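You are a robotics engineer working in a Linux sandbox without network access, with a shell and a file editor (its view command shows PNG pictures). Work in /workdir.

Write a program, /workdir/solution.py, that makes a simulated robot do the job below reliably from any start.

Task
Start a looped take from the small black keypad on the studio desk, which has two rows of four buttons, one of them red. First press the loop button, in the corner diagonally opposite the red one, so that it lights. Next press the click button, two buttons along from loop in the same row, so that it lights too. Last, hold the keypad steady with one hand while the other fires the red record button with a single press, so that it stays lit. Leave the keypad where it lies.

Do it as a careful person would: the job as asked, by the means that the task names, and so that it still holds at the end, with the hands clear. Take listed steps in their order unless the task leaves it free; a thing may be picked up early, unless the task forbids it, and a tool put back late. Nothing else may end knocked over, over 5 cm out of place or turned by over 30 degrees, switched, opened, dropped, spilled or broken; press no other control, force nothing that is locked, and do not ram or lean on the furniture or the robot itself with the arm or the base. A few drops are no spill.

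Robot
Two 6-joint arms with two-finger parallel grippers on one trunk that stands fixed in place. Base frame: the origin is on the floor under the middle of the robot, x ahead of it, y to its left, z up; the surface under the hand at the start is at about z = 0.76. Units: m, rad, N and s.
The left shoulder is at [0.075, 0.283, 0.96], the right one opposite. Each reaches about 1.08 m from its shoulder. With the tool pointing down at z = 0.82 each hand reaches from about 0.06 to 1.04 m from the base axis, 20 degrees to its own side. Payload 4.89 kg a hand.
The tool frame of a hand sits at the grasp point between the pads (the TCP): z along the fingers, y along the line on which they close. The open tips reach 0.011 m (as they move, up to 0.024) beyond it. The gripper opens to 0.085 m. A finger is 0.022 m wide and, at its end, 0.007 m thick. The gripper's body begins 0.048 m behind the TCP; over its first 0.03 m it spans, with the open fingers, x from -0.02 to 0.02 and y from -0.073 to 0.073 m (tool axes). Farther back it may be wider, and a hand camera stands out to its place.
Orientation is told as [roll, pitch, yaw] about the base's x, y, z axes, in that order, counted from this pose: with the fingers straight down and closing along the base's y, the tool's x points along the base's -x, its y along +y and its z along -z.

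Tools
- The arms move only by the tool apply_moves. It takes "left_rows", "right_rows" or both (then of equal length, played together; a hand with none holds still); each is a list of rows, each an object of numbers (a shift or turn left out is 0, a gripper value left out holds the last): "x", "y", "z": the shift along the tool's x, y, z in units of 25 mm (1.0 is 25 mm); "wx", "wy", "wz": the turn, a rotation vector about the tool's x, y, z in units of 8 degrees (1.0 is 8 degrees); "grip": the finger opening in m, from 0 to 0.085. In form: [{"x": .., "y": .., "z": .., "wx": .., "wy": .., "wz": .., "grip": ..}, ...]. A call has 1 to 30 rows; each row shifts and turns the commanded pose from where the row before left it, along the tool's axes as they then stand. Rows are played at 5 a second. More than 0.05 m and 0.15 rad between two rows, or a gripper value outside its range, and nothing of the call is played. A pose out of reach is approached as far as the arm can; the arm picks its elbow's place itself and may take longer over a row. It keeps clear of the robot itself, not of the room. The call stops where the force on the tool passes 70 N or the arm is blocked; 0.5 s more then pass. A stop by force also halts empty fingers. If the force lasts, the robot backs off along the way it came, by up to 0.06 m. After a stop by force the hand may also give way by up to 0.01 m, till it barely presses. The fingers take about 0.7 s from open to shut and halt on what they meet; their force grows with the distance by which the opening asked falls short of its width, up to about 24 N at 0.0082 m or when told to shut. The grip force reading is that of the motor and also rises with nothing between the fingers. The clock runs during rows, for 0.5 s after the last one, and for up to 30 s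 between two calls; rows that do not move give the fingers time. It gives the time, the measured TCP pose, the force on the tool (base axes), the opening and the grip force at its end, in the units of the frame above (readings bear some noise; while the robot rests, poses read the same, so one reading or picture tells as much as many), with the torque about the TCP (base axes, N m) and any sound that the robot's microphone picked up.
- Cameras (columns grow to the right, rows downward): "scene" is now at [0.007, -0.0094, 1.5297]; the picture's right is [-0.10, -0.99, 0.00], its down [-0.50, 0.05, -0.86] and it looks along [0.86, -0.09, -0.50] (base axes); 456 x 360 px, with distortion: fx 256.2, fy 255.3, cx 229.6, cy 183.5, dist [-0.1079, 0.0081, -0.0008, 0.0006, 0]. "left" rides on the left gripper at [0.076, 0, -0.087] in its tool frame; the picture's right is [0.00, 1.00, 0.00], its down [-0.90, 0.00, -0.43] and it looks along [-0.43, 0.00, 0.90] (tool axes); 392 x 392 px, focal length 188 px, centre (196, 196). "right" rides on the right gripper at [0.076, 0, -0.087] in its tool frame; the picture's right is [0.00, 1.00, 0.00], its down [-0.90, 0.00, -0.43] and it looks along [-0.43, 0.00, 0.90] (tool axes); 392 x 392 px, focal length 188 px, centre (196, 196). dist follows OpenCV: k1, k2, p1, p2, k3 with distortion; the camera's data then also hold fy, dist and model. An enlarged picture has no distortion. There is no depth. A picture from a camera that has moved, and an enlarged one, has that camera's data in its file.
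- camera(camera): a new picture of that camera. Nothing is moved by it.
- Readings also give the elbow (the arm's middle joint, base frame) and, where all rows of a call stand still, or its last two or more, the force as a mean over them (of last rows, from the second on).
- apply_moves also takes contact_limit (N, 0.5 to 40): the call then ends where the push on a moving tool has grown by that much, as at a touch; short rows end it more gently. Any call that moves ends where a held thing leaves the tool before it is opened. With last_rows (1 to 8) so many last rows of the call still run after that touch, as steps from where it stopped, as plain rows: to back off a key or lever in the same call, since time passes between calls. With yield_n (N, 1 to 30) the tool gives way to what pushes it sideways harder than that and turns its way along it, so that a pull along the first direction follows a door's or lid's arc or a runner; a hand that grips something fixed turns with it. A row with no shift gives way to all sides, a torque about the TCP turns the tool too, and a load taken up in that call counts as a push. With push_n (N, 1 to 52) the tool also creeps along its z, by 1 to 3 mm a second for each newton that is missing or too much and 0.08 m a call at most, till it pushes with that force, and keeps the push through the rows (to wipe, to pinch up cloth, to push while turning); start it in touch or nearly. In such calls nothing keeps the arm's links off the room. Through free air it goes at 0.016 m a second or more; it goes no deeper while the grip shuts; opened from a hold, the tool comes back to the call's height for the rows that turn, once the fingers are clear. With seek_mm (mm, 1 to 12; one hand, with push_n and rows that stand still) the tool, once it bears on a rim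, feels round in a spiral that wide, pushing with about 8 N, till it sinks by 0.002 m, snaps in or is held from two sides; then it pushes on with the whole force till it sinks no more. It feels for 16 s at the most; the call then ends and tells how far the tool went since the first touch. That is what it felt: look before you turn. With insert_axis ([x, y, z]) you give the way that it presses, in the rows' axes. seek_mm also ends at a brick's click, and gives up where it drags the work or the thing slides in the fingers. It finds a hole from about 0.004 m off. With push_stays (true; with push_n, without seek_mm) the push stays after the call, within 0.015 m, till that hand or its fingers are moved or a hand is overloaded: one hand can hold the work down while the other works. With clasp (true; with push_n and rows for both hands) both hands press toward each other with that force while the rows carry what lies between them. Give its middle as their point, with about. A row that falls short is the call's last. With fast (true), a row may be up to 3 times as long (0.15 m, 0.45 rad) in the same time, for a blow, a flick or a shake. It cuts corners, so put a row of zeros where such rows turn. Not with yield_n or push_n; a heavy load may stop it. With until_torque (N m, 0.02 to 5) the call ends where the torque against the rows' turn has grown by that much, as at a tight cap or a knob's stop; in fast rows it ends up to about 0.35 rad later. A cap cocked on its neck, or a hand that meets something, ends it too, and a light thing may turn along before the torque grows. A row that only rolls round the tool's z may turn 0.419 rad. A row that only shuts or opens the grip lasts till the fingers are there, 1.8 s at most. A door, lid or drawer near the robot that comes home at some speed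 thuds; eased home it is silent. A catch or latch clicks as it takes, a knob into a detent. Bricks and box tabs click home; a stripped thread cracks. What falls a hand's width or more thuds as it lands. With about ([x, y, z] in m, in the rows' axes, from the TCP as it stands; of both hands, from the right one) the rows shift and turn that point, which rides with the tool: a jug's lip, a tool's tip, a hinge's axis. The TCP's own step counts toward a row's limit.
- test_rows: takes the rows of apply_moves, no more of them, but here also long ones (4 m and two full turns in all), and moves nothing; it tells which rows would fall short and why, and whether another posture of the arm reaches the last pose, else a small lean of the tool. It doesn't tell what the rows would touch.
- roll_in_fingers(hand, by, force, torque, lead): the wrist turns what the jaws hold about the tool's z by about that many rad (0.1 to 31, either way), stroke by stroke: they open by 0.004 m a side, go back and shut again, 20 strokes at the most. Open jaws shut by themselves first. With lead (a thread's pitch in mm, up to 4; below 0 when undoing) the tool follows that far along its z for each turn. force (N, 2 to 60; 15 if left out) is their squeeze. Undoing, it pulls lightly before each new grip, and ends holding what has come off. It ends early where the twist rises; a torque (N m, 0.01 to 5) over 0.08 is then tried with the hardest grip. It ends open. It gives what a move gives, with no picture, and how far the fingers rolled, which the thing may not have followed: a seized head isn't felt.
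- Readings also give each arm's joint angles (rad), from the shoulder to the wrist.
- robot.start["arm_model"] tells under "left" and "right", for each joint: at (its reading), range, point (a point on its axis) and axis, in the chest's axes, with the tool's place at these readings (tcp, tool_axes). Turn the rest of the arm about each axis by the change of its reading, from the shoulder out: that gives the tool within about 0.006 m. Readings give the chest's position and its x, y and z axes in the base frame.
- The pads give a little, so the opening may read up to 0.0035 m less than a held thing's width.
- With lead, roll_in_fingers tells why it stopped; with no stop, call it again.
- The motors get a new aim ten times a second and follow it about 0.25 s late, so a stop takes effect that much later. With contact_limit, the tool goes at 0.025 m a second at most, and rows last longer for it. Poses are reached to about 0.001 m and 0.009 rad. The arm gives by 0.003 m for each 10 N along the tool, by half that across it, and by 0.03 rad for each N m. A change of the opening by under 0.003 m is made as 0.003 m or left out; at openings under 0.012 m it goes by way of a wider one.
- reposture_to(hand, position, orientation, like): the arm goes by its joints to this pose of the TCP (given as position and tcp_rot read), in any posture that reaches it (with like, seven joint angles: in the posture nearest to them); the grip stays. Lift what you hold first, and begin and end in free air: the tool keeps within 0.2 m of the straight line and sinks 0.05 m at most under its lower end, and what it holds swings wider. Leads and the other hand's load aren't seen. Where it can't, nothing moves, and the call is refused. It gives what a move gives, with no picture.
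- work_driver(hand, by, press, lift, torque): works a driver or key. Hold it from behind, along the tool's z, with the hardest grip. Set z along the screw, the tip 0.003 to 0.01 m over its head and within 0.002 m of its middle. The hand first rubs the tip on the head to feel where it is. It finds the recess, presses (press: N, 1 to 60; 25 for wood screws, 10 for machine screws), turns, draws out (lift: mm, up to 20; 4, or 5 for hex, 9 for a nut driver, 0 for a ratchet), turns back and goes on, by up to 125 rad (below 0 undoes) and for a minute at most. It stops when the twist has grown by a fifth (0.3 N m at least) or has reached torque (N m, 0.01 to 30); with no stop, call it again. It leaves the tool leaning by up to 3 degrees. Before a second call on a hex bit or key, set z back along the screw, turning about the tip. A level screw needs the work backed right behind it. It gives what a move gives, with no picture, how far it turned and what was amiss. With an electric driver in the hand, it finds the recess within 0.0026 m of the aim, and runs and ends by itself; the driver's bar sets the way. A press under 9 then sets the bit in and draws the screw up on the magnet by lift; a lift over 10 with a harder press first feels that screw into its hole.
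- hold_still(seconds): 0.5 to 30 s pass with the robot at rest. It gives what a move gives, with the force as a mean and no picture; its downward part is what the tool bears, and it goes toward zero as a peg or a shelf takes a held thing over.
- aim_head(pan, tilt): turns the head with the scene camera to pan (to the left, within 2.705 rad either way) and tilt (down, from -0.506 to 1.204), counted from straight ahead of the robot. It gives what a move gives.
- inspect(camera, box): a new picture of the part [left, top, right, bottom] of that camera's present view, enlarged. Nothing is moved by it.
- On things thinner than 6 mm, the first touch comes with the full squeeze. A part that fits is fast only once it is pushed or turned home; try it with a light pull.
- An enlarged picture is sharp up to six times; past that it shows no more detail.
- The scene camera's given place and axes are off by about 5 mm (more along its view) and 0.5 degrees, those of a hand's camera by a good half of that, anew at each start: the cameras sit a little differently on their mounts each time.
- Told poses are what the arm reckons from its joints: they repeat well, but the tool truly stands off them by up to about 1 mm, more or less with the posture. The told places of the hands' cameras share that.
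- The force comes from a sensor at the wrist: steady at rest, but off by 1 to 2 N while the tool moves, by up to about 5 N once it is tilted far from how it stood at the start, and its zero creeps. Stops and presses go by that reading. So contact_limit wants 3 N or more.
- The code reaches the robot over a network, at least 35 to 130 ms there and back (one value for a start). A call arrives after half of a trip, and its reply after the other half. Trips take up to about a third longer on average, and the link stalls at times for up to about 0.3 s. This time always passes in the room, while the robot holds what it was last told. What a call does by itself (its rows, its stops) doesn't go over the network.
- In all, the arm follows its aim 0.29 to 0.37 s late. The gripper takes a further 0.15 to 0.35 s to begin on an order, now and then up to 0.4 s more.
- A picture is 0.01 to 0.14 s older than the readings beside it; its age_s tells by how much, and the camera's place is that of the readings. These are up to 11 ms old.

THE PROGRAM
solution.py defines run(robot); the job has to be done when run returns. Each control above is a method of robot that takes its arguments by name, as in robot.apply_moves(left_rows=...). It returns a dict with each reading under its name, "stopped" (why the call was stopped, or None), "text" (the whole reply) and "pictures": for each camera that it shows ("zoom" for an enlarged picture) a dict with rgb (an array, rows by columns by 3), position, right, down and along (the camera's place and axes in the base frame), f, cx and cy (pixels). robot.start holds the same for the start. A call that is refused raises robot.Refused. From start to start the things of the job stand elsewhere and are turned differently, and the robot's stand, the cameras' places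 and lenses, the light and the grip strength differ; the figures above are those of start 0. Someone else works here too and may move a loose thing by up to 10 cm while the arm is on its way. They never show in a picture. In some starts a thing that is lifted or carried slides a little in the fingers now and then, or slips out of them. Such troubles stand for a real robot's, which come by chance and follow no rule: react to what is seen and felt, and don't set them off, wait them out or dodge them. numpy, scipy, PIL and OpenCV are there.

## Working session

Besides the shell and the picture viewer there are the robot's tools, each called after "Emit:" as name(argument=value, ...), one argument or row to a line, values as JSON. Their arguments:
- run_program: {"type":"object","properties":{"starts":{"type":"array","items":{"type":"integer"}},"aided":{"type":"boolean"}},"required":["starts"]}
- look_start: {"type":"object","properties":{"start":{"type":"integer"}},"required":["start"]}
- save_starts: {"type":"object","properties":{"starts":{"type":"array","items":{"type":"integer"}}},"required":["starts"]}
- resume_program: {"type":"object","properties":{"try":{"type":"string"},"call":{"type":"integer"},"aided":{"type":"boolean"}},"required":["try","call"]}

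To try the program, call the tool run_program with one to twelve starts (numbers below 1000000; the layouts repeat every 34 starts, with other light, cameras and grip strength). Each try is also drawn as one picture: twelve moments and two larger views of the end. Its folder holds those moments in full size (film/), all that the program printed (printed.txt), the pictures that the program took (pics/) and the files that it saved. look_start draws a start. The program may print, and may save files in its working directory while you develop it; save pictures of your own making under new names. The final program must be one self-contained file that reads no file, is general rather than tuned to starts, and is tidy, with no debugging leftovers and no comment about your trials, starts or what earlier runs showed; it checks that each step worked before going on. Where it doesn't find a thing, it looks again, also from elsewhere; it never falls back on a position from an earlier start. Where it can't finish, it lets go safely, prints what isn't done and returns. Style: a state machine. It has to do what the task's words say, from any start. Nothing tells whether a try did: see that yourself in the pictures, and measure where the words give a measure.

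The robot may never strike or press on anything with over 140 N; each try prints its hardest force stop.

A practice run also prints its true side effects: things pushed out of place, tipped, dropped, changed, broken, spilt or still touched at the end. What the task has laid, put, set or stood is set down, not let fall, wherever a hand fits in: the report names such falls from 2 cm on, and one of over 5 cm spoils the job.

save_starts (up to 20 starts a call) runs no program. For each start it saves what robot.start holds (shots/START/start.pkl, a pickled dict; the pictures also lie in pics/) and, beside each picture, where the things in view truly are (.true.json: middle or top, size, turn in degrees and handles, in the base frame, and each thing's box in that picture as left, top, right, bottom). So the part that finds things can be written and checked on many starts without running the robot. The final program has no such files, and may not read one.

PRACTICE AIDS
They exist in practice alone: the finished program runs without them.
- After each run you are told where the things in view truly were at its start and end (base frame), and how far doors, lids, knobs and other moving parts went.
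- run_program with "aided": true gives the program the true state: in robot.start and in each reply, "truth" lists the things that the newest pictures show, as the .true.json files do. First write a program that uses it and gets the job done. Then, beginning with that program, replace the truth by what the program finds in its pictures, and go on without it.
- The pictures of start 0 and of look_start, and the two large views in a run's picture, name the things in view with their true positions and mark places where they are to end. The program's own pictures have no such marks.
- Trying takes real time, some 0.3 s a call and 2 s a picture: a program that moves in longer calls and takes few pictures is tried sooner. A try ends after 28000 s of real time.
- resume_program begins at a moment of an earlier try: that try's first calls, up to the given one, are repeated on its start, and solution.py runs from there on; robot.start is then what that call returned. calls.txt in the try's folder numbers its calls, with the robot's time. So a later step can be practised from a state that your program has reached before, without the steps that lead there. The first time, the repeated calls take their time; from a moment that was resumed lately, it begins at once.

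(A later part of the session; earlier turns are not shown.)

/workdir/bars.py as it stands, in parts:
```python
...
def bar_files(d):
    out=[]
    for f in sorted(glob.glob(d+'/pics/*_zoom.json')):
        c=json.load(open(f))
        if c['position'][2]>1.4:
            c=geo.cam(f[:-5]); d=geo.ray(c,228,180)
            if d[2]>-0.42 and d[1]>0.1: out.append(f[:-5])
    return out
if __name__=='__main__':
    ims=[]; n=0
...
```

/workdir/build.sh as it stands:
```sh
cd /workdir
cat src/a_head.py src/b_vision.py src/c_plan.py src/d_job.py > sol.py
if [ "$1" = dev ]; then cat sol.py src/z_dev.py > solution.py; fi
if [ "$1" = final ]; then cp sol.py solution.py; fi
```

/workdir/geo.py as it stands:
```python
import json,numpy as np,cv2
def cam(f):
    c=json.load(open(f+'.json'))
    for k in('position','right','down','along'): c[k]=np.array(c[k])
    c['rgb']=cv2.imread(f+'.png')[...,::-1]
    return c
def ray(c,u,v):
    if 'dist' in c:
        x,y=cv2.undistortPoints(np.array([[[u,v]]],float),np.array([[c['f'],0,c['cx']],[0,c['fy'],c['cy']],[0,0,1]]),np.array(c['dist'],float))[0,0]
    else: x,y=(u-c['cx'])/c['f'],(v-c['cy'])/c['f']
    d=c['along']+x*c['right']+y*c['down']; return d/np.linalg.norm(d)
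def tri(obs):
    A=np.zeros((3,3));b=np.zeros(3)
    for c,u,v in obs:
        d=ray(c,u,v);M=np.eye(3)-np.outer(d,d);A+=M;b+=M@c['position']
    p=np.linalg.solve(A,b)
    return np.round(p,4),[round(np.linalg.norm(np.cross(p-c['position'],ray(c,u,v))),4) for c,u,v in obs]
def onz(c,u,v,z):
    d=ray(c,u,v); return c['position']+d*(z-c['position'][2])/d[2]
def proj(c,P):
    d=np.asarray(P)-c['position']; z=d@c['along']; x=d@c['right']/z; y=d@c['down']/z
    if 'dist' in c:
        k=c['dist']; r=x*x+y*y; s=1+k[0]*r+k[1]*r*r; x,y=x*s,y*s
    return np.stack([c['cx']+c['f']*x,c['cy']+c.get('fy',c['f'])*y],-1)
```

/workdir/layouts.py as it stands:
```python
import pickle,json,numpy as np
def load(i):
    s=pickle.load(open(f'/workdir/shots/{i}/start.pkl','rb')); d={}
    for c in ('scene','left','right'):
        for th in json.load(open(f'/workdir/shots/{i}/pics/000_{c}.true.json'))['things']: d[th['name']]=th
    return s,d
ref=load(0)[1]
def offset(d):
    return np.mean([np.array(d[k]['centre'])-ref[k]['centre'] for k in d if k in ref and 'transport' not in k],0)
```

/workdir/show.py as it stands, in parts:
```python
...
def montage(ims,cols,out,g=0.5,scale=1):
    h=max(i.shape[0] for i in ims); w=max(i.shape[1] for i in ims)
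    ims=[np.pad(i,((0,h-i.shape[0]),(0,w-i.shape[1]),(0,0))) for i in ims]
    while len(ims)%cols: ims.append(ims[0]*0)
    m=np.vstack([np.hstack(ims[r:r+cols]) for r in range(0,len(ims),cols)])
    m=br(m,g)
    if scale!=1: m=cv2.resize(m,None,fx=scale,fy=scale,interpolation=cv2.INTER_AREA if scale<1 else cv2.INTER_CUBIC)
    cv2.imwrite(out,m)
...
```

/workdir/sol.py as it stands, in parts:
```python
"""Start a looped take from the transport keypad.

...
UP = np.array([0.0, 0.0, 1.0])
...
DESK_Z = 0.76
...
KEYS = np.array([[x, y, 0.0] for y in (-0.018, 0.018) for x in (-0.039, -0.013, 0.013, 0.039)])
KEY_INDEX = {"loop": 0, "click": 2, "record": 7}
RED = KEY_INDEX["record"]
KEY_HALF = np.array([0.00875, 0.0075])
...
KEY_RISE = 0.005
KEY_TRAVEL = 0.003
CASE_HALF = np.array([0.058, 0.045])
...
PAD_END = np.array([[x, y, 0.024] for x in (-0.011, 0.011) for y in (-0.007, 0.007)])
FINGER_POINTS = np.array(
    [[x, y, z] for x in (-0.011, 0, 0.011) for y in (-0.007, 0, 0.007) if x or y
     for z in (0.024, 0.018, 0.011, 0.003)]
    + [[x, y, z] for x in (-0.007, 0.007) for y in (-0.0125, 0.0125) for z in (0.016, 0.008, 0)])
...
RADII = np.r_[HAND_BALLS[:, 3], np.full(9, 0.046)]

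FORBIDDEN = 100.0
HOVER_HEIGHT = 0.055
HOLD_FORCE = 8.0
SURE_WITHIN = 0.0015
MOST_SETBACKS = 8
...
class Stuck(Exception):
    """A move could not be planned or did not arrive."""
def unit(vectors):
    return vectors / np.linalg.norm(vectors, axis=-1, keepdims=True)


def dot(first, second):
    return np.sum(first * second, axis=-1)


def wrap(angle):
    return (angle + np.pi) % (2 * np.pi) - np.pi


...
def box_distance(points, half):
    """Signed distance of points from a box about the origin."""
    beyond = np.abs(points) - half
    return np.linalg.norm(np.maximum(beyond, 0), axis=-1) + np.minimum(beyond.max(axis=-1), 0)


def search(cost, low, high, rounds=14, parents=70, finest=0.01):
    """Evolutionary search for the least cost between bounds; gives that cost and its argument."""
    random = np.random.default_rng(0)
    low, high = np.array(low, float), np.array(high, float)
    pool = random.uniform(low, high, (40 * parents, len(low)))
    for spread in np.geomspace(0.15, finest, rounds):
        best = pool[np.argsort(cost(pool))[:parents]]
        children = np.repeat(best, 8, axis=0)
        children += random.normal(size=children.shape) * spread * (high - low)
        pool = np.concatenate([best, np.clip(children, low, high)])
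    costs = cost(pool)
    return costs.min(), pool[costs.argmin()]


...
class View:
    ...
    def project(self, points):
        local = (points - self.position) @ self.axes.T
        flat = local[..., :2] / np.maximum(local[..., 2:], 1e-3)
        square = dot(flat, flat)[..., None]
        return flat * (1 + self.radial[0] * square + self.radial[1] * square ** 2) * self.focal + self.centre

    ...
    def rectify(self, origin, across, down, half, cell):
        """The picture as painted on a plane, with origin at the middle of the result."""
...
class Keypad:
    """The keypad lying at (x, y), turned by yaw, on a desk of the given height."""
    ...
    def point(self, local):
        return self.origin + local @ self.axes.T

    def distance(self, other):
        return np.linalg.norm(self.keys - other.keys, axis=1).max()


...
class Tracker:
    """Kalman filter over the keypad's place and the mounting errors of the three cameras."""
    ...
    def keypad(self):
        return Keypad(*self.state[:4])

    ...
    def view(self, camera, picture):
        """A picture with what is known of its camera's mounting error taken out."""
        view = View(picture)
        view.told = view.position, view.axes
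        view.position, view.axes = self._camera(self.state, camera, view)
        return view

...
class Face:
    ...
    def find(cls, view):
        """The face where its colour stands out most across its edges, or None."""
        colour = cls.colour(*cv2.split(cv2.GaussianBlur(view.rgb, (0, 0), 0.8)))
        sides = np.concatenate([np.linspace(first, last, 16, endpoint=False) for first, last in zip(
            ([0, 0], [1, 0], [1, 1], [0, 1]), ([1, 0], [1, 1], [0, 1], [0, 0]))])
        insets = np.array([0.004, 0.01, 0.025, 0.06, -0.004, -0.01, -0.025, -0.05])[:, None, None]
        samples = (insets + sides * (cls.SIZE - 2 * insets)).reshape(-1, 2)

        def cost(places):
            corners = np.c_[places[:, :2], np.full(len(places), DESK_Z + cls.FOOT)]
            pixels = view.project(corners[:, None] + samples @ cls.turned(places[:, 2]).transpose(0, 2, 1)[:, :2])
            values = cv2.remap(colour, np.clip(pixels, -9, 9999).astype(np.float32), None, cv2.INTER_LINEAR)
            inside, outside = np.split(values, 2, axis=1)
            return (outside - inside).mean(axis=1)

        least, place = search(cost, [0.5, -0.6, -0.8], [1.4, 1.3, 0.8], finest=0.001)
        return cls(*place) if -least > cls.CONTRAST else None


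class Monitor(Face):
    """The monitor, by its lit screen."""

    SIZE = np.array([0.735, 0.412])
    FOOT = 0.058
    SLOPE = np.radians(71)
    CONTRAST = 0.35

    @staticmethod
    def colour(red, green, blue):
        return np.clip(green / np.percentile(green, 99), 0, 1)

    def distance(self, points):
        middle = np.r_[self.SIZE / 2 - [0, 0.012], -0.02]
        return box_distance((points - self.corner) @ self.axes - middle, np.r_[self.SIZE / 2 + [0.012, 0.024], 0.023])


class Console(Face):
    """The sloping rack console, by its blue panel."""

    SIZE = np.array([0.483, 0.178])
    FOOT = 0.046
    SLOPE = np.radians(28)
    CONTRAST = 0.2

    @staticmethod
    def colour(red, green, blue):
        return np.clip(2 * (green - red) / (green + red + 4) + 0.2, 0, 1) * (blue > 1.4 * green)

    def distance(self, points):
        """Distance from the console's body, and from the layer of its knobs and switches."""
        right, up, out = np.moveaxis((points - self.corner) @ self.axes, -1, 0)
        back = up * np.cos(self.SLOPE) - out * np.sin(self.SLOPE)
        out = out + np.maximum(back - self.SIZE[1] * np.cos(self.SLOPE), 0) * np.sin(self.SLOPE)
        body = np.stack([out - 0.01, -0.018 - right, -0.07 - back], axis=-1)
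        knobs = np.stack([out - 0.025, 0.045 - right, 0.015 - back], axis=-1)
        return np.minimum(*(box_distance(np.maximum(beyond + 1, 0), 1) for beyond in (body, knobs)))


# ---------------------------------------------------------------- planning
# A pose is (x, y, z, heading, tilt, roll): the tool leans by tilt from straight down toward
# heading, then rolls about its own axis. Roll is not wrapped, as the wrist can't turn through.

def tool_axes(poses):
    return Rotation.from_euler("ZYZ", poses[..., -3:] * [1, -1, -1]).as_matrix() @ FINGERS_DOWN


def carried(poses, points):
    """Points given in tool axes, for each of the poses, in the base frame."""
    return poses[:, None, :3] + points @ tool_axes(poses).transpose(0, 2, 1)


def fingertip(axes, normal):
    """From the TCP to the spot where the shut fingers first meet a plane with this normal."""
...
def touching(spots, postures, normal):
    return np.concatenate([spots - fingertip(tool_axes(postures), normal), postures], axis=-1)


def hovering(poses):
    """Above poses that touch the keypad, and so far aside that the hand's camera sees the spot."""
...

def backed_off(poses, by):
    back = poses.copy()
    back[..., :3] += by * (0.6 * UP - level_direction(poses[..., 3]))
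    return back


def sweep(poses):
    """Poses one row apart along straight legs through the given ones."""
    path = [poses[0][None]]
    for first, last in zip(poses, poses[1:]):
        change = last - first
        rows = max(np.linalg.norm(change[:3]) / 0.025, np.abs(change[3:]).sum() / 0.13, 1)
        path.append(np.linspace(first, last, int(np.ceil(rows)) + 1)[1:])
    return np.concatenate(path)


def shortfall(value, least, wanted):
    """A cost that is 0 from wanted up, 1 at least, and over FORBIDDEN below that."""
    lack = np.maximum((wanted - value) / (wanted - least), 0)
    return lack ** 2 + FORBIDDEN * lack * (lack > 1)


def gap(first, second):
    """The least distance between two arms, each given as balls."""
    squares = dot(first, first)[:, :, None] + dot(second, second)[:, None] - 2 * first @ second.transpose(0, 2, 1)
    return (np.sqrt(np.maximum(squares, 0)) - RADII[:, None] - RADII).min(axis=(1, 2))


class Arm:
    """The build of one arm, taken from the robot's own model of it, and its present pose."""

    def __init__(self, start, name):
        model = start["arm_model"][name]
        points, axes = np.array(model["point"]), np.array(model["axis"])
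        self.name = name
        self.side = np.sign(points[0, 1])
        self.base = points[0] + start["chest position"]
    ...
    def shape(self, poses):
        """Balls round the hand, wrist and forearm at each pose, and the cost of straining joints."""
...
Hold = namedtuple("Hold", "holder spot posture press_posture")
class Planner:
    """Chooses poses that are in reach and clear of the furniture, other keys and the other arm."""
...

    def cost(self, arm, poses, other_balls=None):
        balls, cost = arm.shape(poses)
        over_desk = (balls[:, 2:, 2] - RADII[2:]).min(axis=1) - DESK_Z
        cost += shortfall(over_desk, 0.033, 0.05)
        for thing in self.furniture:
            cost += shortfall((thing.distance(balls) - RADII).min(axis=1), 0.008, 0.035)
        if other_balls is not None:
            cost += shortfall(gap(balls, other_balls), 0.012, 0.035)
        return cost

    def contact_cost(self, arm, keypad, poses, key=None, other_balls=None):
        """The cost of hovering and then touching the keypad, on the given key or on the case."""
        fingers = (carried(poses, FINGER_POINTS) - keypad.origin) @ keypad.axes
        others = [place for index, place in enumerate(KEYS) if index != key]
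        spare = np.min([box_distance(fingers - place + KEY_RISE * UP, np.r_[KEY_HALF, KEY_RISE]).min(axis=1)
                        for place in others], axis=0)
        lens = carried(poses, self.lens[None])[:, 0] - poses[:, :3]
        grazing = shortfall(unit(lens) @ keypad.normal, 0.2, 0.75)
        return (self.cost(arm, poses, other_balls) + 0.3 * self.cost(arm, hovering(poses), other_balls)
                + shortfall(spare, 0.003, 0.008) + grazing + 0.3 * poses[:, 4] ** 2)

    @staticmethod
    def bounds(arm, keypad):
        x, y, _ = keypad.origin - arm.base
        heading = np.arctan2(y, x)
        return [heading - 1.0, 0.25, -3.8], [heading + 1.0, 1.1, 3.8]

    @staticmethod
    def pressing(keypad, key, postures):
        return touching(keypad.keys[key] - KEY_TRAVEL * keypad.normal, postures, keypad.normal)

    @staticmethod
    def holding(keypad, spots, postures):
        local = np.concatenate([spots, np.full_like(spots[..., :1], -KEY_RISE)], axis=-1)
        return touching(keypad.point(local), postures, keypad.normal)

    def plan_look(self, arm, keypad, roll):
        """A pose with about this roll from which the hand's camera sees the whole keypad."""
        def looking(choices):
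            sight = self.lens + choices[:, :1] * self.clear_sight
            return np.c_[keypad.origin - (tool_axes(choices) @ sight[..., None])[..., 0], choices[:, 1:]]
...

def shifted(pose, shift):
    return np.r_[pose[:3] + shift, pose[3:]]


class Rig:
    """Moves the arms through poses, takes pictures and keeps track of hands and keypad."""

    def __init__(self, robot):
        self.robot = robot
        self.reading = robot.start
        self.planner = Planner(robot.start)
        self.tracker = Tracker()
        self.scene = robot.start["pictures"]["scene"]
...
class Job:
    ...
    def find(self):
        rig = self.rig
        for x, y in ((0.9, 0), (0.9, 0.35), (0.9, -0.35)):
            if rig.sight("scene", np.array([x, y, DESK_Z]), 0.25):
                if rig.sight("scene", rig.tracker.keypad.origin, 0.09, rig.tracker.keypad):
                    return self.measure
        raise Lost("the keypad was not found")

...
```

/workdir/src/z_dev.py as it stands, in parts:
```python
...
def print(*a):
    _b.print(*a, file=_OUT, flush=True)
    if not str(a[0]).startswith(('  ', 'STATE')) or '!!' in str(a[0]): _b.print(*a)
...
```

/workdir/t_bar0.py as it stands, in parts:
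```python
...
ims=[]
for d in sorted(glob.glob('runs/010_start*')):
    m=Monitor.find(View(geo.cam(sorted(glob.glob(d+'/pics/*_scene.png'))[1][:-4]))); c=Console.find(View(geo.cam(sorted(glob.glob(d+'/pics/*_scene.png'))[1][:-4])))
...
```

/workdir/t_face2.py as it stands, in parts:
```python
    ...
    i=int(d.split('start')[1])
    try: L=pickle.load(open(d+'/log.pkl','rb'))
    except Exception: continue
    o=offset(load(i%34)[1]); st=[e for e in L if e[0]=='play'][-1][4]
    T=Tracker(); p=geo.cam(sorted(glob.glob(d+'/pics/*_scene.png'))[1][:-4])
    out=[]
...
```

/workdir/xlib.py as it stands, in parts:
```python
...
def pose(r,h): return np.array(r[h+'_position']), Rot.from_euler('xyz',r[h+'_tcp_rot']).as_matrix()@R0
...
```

```bash
cd /workdir; python3 - <<'EOF'
from layouts import *
from sol import *
import sol,glob,geo,pickle
np.set_printoptions(precision=3,suppress=True,linewidth=200)
names={}
for i in range(34):
    s,d=load(i)
    for k,v in d.items():
        if 'key' not in k and 'button' not in k: names.setdefault(k,(i,v['centre'],v.get('size'),v.get('yaw')))
for k,v in names.items():
    if v[2]: print(k,v)
from scipy.optimize import minimize
for d in sorted(glob.glob('runs/010_start*')):
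    i=int(d.split('start')[1]); L=pickle.load(open(d+'/log.pkl','rb')); o=offset(load(i)[1])
    T=Tracker(); T.state=[e for e in L if e[0]=='play'][-1][4]; v=T.view('scene',geo.cam(sorted(glob.glob(d+'/pics/*_scene.png'))[1][:-4]))
    g=cv2.GaussianBlur(v.rgb[...,1],(0,0),0.6); g=np.clip(g/np.percentile(g,99),0,1); m=Monitor.find(v)
    sides=np.concatenate([np.linspace(a,b,60,endpoint=False) for a,b in zip(([0,0],[1,0],[1,1],[0,1]),([1,0],[1,1],[0,1],[0,0]))])
    def cost(q):
        A=Rotation.from_euler('ZX',[q[2]-np.pi/2,np.radians(71)]).as_matrix(); S=q[3:5]
        ins=np.array([.002,.005,-.002,-.005])[:,None,None]; P=np.r_[q[:2],0.818]+(ins+sides*(S-2*ins)).reshape(-1,2)@A.T[:2]
        val=cv2.remap(g,v.project(P)[None].astype(np.float32),None,cv2.INTER_LINEAR)[0]; a,b=np.split(val,2); return float((b-a).mean())
    q0=np.r_[m.corner[:2],m.axes[0,0],m.SIZE]; c,q=search(lambda Q:np.array([cost(q) for q in Q]),q0-[.03,.03,.06,.03,.03],q0+[.03,.03,.06,.03,.03],10,20)
    print(i,c,'LR',q[:2]+q[3]*np.array([np.sin(q[2]),-np.cos(q[2])])-o[:2],q[2:])
EOF
```

```text
computer mouse (4, [0.755, 0.155, 0.773], [0.06, 0.105, 0.026], -125.0)
13 -0.43936261534690857 LR [0.958 0.168] [-0.026  0.72   0.407]
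16 -0.38860079646110535 LR [0.956 0.167] [-0.035  0.723  0.408]
2 -0.3811649978160858 LR [0.959 0.167] [-0.04   0.727  0.41 ]
25 -0.3903564214706421 LR [0.956 0.166] [-0.043  0.728  0.41 ]
30 -0.43410128355026245 LR [0.958 0.17 ] [-0.039  0.729  0.411]
7 -0.4071030914783478 LR [0.955 0.167] [-0.031  0.718  0.407]
```

```bash
cd /workdir; cat > weak.py <<'EOF'
import sys,glob,re,cv2,show,numpy as np
lim=int(sys.argv[1]); ims=[]
for d in sys.argv[2:]:
    zs=sorted(glob.glob(d+'/pics/*_zoom.png'))
    calls=[l.split() for l in open(d+'/calls.txt')]
    ins=[int(c[0]) for c in calls if c[3]=='inspect']
    for l in open(d+'/dev.txt'):
        m=re.match(r'\s+(\d+) sight (\w+) (\w+)',l)
        if m and (m[3]=='False' or len(m[3])<=lim):
            f=zs[ins.index(int(m[1]))]; im=show.br(cv2.resize(cv2.imread(f),(300,300)),0.6)
            cv2.putText(im,'%s %s %s %s'%(d[9:],f[-12:-9],m[2],m[3]),(2,14),0,0.45,(0,255,255),1); ims.append(im)
show.montage(ims[:15],5,'/tmp/a.png',1); print(len(ims))
EOF
rm /tmp/a.png; python3 weak.py 4 runs/008_start0 runs/010_start* 2>&1 | tail -1; python3 weak.py 4 runs/010_start*
```

```text
FileNotFoundError: [Errno 2] No such file or directory: 'runs/008_start0/dev.txt'
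9
```

View /tmp/a.png

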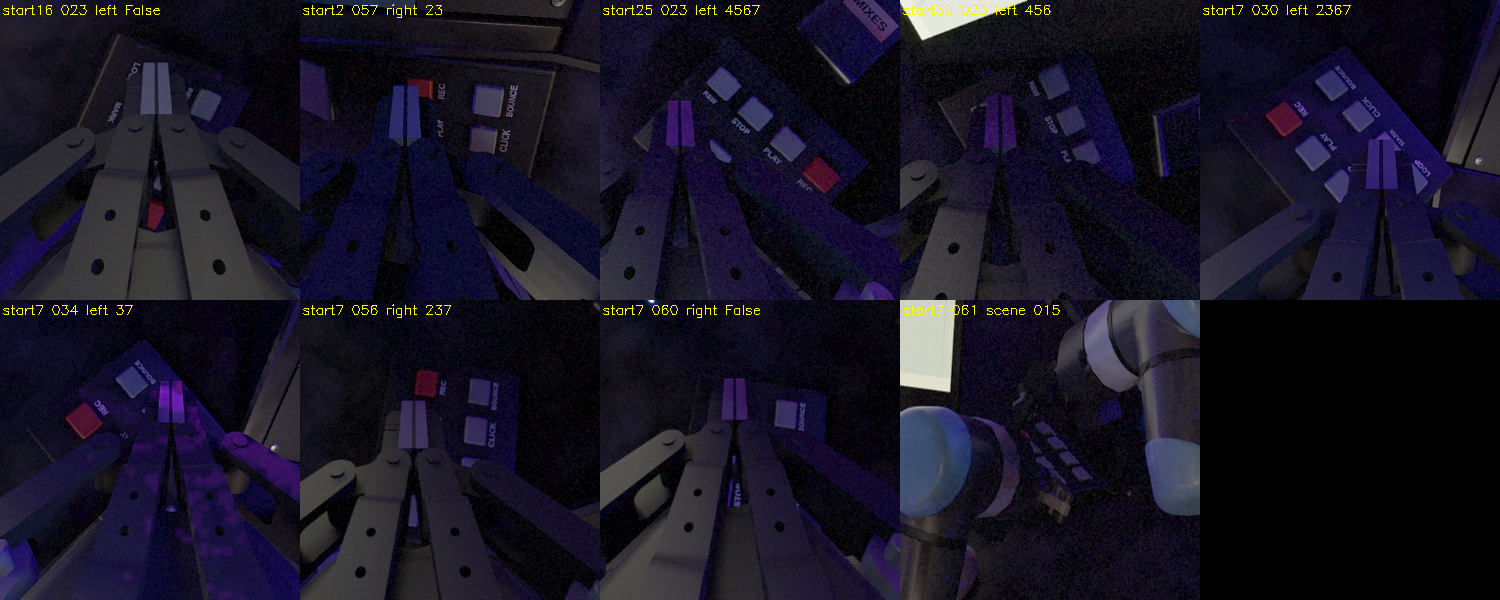

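```bash
cd /workdir; python3 - <<'EOF'
p='/workdir/src/a_head.py'; s=open(p).read()
i=s.index("def search(")
s=s[:i]+'''def scatter(low, high, count):
    return RANDOM.uniform(low, high, (count, len(low)))


def search(cost, low, high, rounds=14, parents=70, spreads=(0.15, 0.01), pool=None):
    """Evolutionary search for the least cost between bounds; gives that cost and its argument."""
    pool = scatter(low, high, 40 * parents) if pool is None else pool
    for spread in np.geomspace(*spreads, rounds):
        best = pool[np.argsort(cost(pool))[:parents]]
        children = np.repeat(best, 8, axis=0)
        children += RANDOM.normal(size=children.shape) * spread * np.subtract(high, low)
        pool = np.concatenate([best, np.clip(children, low, high)])
    costs = cost(pool)
    return costs.min(), pool[costs.argmin()]


'''
s=s.replace("FORBIDDEN = 100.0\n","RANDOM = np.random.default_rng(0)\nTOO_TIGHT = 20.0\nBLOCKED = 100.0\n")
s=s.replace("HOVER_HEIGHT = 0.055\n","HOVER_HEIGHT = 0.055\nPOISED_HEIGHT = 0.014\n")
open(p,'w').write(s)

p='/workdir/src/b_vision.py'; s=open(p).read()
s=s.replace("finest=0.001","spreads=(0.15, 0.001)").replace("SIZE = np.array([0.735, 0.412])","SIZE = np.array([0.725, 0.408])")
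s=s.replace('''    CONTRAST = 0.35

''','''    CONTRAST = 0.35
    BAR = np.array([0.42, 0.381, 0.0])

''')
s=s.replace('''np.r_[self.SIZE / 2 + [0.012, 0.024], 0.023])
''','''np.r_[self.SIZE / 2 + [0.012, 0.024], 0.023])

    @property
    def bar(self):
        return self.corner + self.axes @ self.BAR

    def read_bar(self, view):
        """Which of loop, click and record the status bar shows, or None if it isn't legible.

        Lengths are in mm from the middle of the dark readout, which has a pale strip above it,
        a green one below, round icons to its left, and the blue and yellow badges to its right.
        """
        strip = view.rectify(self.bar, self.axes[:, 0], -self.axes[:, 1], (0.17, 0.05), 0.001)
        down, across = np.mgrid[-28:25, -110:61]
        icons = np.hypot((across + 87) % 23 - 11.5, down) < 8
        pattern = np.select(
            [down < -23, down < -14, down > 15, (abs(down) < 7) & (abs(across) < 53),
             (abs(down) < 9) & (across > -65), icons], [0, 1, 0.6, 0.45, 0, 0.8], 0.22)
        fit = cv2.matchTemplate(strip[:, :-110, 1], pattern.astype(np.float32), cv2.TM_CCOEFF_NORMED)
        if fit.max() < 0.6:
            return None
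        row, column = np.array(np.unravel_index(fit.argmax(), fit.shape)) + [28, 110]
        strip = strip / np.median(strip[row - 21:row - 16, column - 50:column + 50] + 1, axis=(0, 1))

        def blueness(middle):
            badge = strip[row - 9:row + 1, column + middle - 18:column + middle + 18].reshape(-1, 3)
            red, _, blue = badge[badge[:, 1] >= np.median(badge[:, 1])].mean(axis=0)
            return (blue - red) / (blue + red)

        ink = strip[row - 5:row + 6, column - 59:column + 59, 1].max(axis=0)
        lettering = np.ptp(np.flatnonzero(ink >= 0.6 * ink.max()))
        shown = {"loop": blueness(85) > 0.09, "click": blueness(140) < -0.25, "record": lettering < 105}
        return {name for name in shown if shown[name]}
''')
open(p,'w').write(s)
EOF
sh build.sh; cat > t_bar.py <<'EOF'
import sol,inspect,textwrap,sys
from sol import *
import geo,glob,bars,pickle
src=textwrap.dedent(inspect.getsource(Monitor.read_bar)).replace("return {name for","return '%.2f(%d,%d) %.2f %.2f %d'%(fit.max(),row-50,column-170,blueness(85),blueness(140),lettering),{name for")
ns=dict(vars(sol)); exec(src,ns)
for d in sys.argv[1:]:
    L=pickle.load(open(d+'/log.pkl','rb')); T=Tracker()
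    P=[e for e in L if e[0]=='play']
    out=[]
    for k,f in enumerate(bars.bar_files(d)):
        if k==1 and P: T.state=P[-1][4]
        if k<2: m=Monitor.find(T.view('scene',geo.cam(sorted(glob.glob(d+'/pics/*_scene.png'))[1][:-4])))
        r=ns['read_bar'](m,T.view('scene',geo.cam(f))); out.append(r and r[0]+' '+''.join(n[0] for n in KEY_INDEX if n in r[1]))
    print(d[5:],' | '.join(map(str,out)))
EOF
python3 t_bar.py runs/008_start0 runs/010_start*
```

```text
008_start0 0.83(-2,-43) -0.00 0.07 110  | 0.86(-2,-44) 0.19 0.01 109 l | 0.86(-2,-44) 0.19 -0.49 110 lc | 0.86(-2,-44) 0.19 -0.48 101 lcr | 0.86(-2,-44) 0.19 -0.49 101 lcr
010_start13 0.78(-2,-45) -0.00 0.06 109  | 0.84(-1,-44) 0.29 0.06 109 l | 0.84(-1,-44) 0.29 -0.56 109 lc | 0.84(-1,-44) 0.29 -0.56 99 lcr | 0.84(-1,-44) 0.29 -0.57 99 lcr
010_start16 0.75(1,-46) 0.00 0.04 109  | 0.84(-1,-44) 0.30 0.06 109 l | 0.84(-1,-44) 0.30 -0.60 109 lc | 0.85(-1,-44) 0.30 -0.60 100 lcr | 0.84(-1,-44) 0.30 -0.60 99 lcr
010_start2 0.75(-4,-44) 0.00 0.04 109  | 0.82(-3,-44) 0.30 0.05 109 l | 0.82(-3,-44) 0.30 -0.60 109 lc | 0.83(-3,-44) 0.30 -0.60 100 lcr | 0.82(-3,-44) 0.30 -0.60 97 lcr
010_start25 0.77(3,-41) -0.00 0.05 108  | 0.84(-3,-43) 0.29 0.06 110 l | 0.84(-3,-43) 0.29 -0.57 110 lc | 0.84(-3,-44) 0.29 -0.57 100 lcr
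010_start30 0.69(-16,-47) -0.00 0.01 110  | 0.84(-4,-44) 0.29 0.05 110 l | 0.83(-4,-44) 0.29 -0.57 109 lc | 0.84(-4,-44) 0.29 -0.57 100 lcr | 0.84(-4,-44) 0.29 -0.57 100 lcr
010_start7 0.76(2,-41) 0.00 0.05 108  | 0.83(0,-43) 0.29 0.06 109 l | 0.83(0,-42) 0.29 -0.58 109 lc | 0.84(0,-43) 0.29 -0.58 100 lcr | 0.83(0,-43) 0.29 -0.58 100 lcr
```

```bash
cd /workdir; sed -i 's/BAR = np.array(\[0.42, 0.381, 0.0\])/BAR = np.array([0.405, 0.383, 0.0])/' src/b_vision.py; python3 - <<'EOF'
p='/workdir/src/c_plan.py'; s=open(p).read()
i=s.index("def backed_off"); j=s.index("def sweep")
s=s[:i]+'''def shifted(poses, shift):
    return poses + np.r_[shift, 0, 0, 0]


'''+s[j:]
i=s.index("def shortfall"); j=s.index("class Arm:")
s=s[:i]+'''def shortfall(value, least, wanted):
    """A cost that is 0 from wanted up, 1 at least, and rises steeply below that."""
    lack = np.maximum((wanted - value) / (wanted - least), 0)
    return lack ** 2 + 400 * np.maximum(lack - 1, 0)


def crowding(first, second):
    """The cost of the least distance between two arms, each given as balls."""
    squares = dot(first, first)[:, :, None] + dot(second, second)[:, None] - 2 * first @ second.transpose(0, 2, 1)
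    gap = (np.sqrt(np.abs(squares)) - np.add.outer(RADII, RADII)).min(axis=(1, 2))
    return shortfall(gap, 0.012, 0.035)


'''+s[j:]
i=s.index("    def cost(self, arm, poses, other_balls=None):")
s=s[:i]+'''    def cost(self, arm, poses, other_balls=None):
        balls, cost = arm.shape(poses)
        over_desk = (balls[:, 2:, 2] - RADII[2:]).min(axis=1) - DESK_Z
        cost += shortfall(over_desk, 0.033, 0.05)
        for thing in self.furniture:
            cost += shortfall((thing.distance(balls) - RADII).min(axis=1), 0.008, 0.035)
        return cost if other_balls is None else cost + crowding(balls, other_balls)

    def keys_in_sight(self, keypad, poses):
        """How many keys the hand's camera sees past the shut fingers."""
        rays = (keypad.keys - poses[:, None, :3]) @ tool_axes(poses) - self.lens
        reach = (self.lens[0] - PAD_END[:, 0].max()) / np.maximum(-rays[..., :1], 1e-3)
        _, y, z = np.moveaxis(self.lens + reach * rays, -1, 0)
        return np.clip(np.maximum(z - 0.03, np.minimum(abs(y) - 0.018, z + 0.005)) / 0.008, 0, 1).sum(axis=1)

    def contact_cost(self, arm, keypad, poses, key=None, other_balls=None):
        """The cost of hovering and then touching the keypad, on the given key or on the case."""
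        fingers = (carried(poses, FINGER_POINTS) - keypad.origin) @ keypad.axes + KEY_RISE * UP
        spare = np.min([box_distance(fingers - place, np.r_[KEY_HALF, KEY_RISE]).min(axis=1)
                        for index, place in enumerate(KEYS) if index != key], axis=0)
        steepness = unit(tool_axes(poses) @ self.lens) @ keypad.normal
        hidden = np.maximum(4 - self.keys_in_sight(keypad, shifted(poses, POISED_HEIGHT * keypad.normal)), 0)
        return (self.cost(arm, poses, other_balls) + 0.5 * self.cost(arm, hovering(poses), other_balls)
                + shortfall(spare, 0.003, 0.008) + shortfall(steepness, 0.2, 0.75)
                + 0.3 * poses[:, 4] ** 2 + 0.1 * hidden)

    @staticmethod
    def bounds(arm, keypad):
        """The range of postures (heading, tilt, roll) to choose from."""
        x, y, _ = keypad.origin - arm.base
        heading = np.arctan2(y, x)
        return np.array([[heading - 1.0, 0.25, -3.8], [heading + 1.0, 1.1, 3.8]])

    @staticmethod
    def pressing(keypad, key, postures):
        return touching(keypad.keys[key] - KEY_TRAVEL * keypad.normal, postures, keypad.normal)

    @staticmethod
    def holding(keypad, spots, postures):
        local = np.concatenate([spots, np.full_like(spots[..., :1], -KEY_RISE)], axis=-1)
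        return touching(keypad.point(local), postures, keypad.normal)

    def plan_look(self, arm, keypad, roll, nearest=0.18):
        """A pose with about this roll from which the hand's camera sees the keypad, or None."""
        def looking(choices):
            sight = self.lens + choices[:, :1] * self.clear_sight
            return np.c_[keypad.origin - (tool_axes(choices) @ sight[..., None])[..., 0], choices[:, 1:]]

        def cost(choices):
            poses = looking(choices)
            tips = poses[:, 2] + fingertip(tool_axes(poses), UP)[:, 2] - DESK_Z
            steepness = -(tool_axes(poses) @ self.clear_sight) @ keypad.normal
            return (self.cost(arm, poses) + self.cost(arm, shifted(poses, [0.02, 0, -0.01]))
                    + shortfall(tips, HOVER_HEIGHT, 0.075) + shortfall(steepness, 0.4, 0.9)
                    + 4 * choices[:, 0] + 0.3 * (poses[:, 5] - roll) ** 2)

        low, high = self.bounds(arm, keypad)
        least, best = search(cost, [nearest, *low[:2], roll - 0.5], [0.4, *high[:2], roll + 0.5], 8, 25)
        return looking(best[None])[0] if least < TOO_TIGHT else None

    def plan_press(self, keypad, key):
        """The arm and posture that press this key best while the other arm is parked."""
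        options = []
        for arm in self.arms.values():
            def cost(postures):
                return (self.contact_cost(arm, keypad, self.pressing(keypad, key, postures), key)
                        + 0.05 * abs(postures[:, 2] - arm.pose[5]))

            least, posture = search(cost, *self.bounds(arm, keypad), 10, 40)
            options.append((least + 0.3 * arm.is_parked, arm, posture))
        least, arm, posture = min(options, key=lambda option: option[0])
        if least >= TOO_TIGHT:
            raise Stuck("no hand can reach the key with room to spare")
        return arm, posture

    def plan_hold(self, keypad):
        """Where one hand holds the case and how the other presses record, on both fingers if it can."""
        for both_fingers in (True, False):
            options = [self._hold_with(holder, keypad, both_fingers) for holder in self.arms.values()]
            least, hold = min(options, key=lambda option: option[0])
            if least < TOO_TIGHT:
                return hold
        raise Stuck("there is no room for both hands at the keypad")

    def _hold_with(self, holder, keypad, both_fingers):
        presser = self.other(holder)

        def holding(choices):
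            postures = choices[:, 2:5].copy()
            if both_fingers:
                x, y, _ = (keypad.normal @ tool_axes(postures)).T
                postures[:, 2] += wrap(2 * np.arctan2(y, x)) / 2
            return self.holding(keypad, choices[:, :2], postures)

        def pressing(choices):
            return self.pressing(keypad, RED, choices[:, -3:])

        def hold_cost(choices):
            inset = -box_distance(choices[:, :2], CASE_HALF)
            return self.contact_cost(holder, keypad, holding(choices)) + shortfall(inset, 0.005, 0.01)

        def press_cost(choices, other_balls=None):
            return self.contact_cost(presser, keypad, pressing(choices), RED, other_balls)

        def cost(choices):
            return hold_cost(choices) + press_cost(choices, holder.shape(holding(choices))[0])

        bounds = np.c_[[-CASE_HALF, CASE_HALF], self.bounds(holder, keypad), self.bounds(presser, keypad)]
        holds, hold_costs = shortlist(hold_cost, *bounds[:, :5], 12000)
        presses, press_costs = shortlist(press_cost, *bounds[:, 5:], 3000)
        press_balls = presser.shape(pressing(presses))[0]
        pairs = np.array([crowding(press_balls, balls[None]) for balls in holder.shape(holding(holds))[0]])
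        pairs += np.add.outer(hold_costs, press_costs)
        pool = np.c_[holds, presses[pairs.argmin(axis=1)]]
        least, best = search(cost, *bounds, 16, 90, (0.06, 0.004), pool)
        return least, Hold(holder, best[:2], holding(best[None])[0, 3:], best[5:])

    def plan_path(self, arm, goal):
        """Poses one row apart to a goal, by a detour where that is safer, and if they are clear."""
        other = self.other(arm)
        other_balls = other.shape(other.pose[None])[0]
        middle, shares = (arm.pose + goal) / 2, np.linspace(0, 1, 14)[:, None, None] ** 1.5

        def cost(detours):
            poses = np.concatenate([end + shares * (middle + detours - end) for end in (arm.pose, goal)])
            costs = self.cost(arm, poses.reshape(-1, 6), other_balls).reshape(len(poses), -1)
            return costs.max(axis=0) + costs.mean(axis=0) + np.linalg.norm(detours * np.repeat([3, 0.3], 3), axis=1)

        path = sweep([arm.pose, goal])
        costs = self.cost(arm, path, other_balls)
        if costs.max() > max(costs[0], costs[-1]) + 0.3:
            _, detour = search(cost, [-0.25, -0.2, 0, -0.8, -0.4, -1.5], [0.05, 0.2, 0.15, 0.8, 0.4, 1.5], 7, 12)
            path = sweep([arm.pose, middle + detour, goal])
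            costs = self.cost(arm, path, other_balls)
        return path[1:], costs.max() < max(BLOCKED, costs[0] + 1)


'''
open(p,'w').write(s)
p='/workdir/src/a_head.py'; s=open(p).read()
s=s.replace('''def search(''','''def shortlist(cost, low, high, count, kept=300):
    """The cheapest of many random choices between bounds, and their costs."""
    choices = scatter(low, high, count)
    costs = cost(choices)
    best = np.argsort(costs)[:kept]
    return choices[best], costs[best]


def search(''')
open(p,'w').write(s)
p='/workdir/src/d_job.py'; s=open(p).read()
i=s.index("def shifted"); j=s.index("class Rig")
open(p,'w').write(s[:i]+s[j:])
EOF
sh build.sh; cat > t_plan.py <<'EOF'
import sys,time,pickle
from sol import *
from layouts import *
np.set_printoptions(precision=2,suppress=True,linewidth=200)
def setup(i,place=None):
    s,d=load(i); o=offset(d); k=d['transport keypad']
    kp=Keypad(*k['centre'][:2],np.radians(k['yaw'])) if place is None else Keypad(*place)
    pl=Planner(s); pl.furniture=[Monitor(0.982+o[0],0.892+o[1],-0.035),Console(0.944+o[0],-0.049+o[1],-0.283)]
    for a in pl.arms.values(): a.pose=a.parked.copy()
    return pl,kp
def report(pl,kp,hold):
    h=hold.holder; p=pl.other(h); H=pl.holding(kp,hold.spot,hold.posture)[None]; P=pl.pressing(kp,RED,hold.press_posture)[None]
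    hb,hs=h.shape(H); pb,ps=p.shape(P)
    fur=[round(1000*float((f.distance(b)-RADII).min())) for b in(hb,pb) for f in pl.furniture]
    gap=(np.linalg.norm(hb[0][:,None]-pb[0],axis=2)-np.add.outer(RADII,RADII)).min()
    c=pl.contact_cost(h,kp,H)[0]+pl.contact_cost(p,kp,P,RED,hb)[0]+shortfall(-box_distance(hold.spot,CASE_HALF),0.005,0.01)
    return c,gap,fur,H[0],P[0]
if __name__=='__main__':
  for i in map(int,sys.argv[1:]):
    pl,kp=setup(i); out=[]; t=time.time()
    for rep in range(2):
        hold=pl.plan_hold(kp); out.append(report(pl,kp,hold))
    t=(time.time()-t)/2; c,gap,fur,H,P=out[-1]; h=hold.holder; p=pl.other(h); t2=time.time()
    a=pl.plan_path(h,hovering(H)); h.pose=H; b=pl.plan_path(p,hovering(P))
    print(i,h.name[0],1000*hold.spot,hold.posture,hold.press_posture,'cost',np.array([o[0] for o in out]),'gap %d'%(1000*gap),fur,'paths',len(a[0]),a[1],len(b[0]),b[1],'%.1fs %.1fs'%(t,time.time()-t2),flush=True)
EOF
export OMP_NUM_THREADS=1 OPENBLAS_NUM_THREADS=1; python3 t_plan.py 0 2 6 10 16 19 > /tmp/p1.txt & python3 t_plan.py 25 30 31 33 7 13 > /tmp/p2.txt; wait; cat /tmp/p1.txt /tmp/p2.txt
```

```text
0 l [-49.17  36.08] [-1.18  0.98 -3.02] [0.67 0.56 2.38] cost [0.62 0.62] gap 39 [32, 91, 74, 47] paths 37 True 27 True 9.8s 1.3s
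2 l [-49.37 -36.11] [-0.48  0.93 -3.07] [ 0.27  0.64 -0.87] cost [2.76 2.98] gap 40 [27, 87, 133, 8] paths 31 True 22 True 8.9s 0.0s
6 l [ 50.42 -37.43] [-1.02  0.69 -3.24] [1.06 0.63 3.6 ] cost [1.29 1.3 ] gap 27 [54, 58, 138, 16] paths 35 True 38 True 9.8s 0.0s
10 l [-48.32 -37.18] [-0.66  0.88 -3.08] [0.2  0.82 2.67] cost [1.68 1.68] gap 34 [23, 121, 120, 23] paths 33 True 25 True 9.6s 0.0s
16 l [  3.27 -35.08] [-0.95  0.81 -3.05] [0.64 0.48 3.15] cost [1.46 1.44] gap 33 [32, 68, 120, 18] paths 34 True 30 True 9.6s 0.0s
19 r [  2.61 -36.74] [-0.25  0.98 -3.04] [-1.05  0.72 -3.01] cost [3.14 3.21] gap 17 [73, 27, 31, 33] paths 30 True 35 True 9.6s 1.4s
25 l [-49.69 -37.18] [-0.49  0.95 -3.06] [ 0.05  0.72 -1.06] cost [5.55 4.98] gap 31 [14, 80, 119, 8] paths 32 True 24 True 9.6s 0.0s
30 l [-31.52 -37.45] [0.1  0.78 3.1 ] [0.77 0.8  2.29] cost [3.14 3.16] gap 17 [24, 72, 93, 10] paths 28 True 27 True 8.8s 1.4s
31 l [ -1.23 -36.34] [-0.33  0.41  2.69] [0.76 0.69 3.3 ] cost [1.41 1.37] gap 26 [28, 62, 131, 20] paths 24 True 34 True 9.3s 0.0s
33 l [-49.82 -37.01] [-0.72  0.79 -3.06] [-0.21  0.45 -3.39] cost [1.66 1.65] gap 34 [23, 108, 98, 14] paths 32 True 28 True 8.6s 0.0s
7 r [-50.15  37.08] [ 0.06  0.96 -2.97] [-0.28  0.56 -2.93] cost [1.13 1.14] gap 30 [125, 57, 23, 77] paths 28 True 32 True 9.5s 1.4s
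13 l [-49.96 -36.98] [0.14 0.25 2.72] [0.64 0.93 2.81] cost [0.85 0.93] gap 35 [67, 185, 49, 75] paths 24 True 31 True 8.0s 0.0s
```

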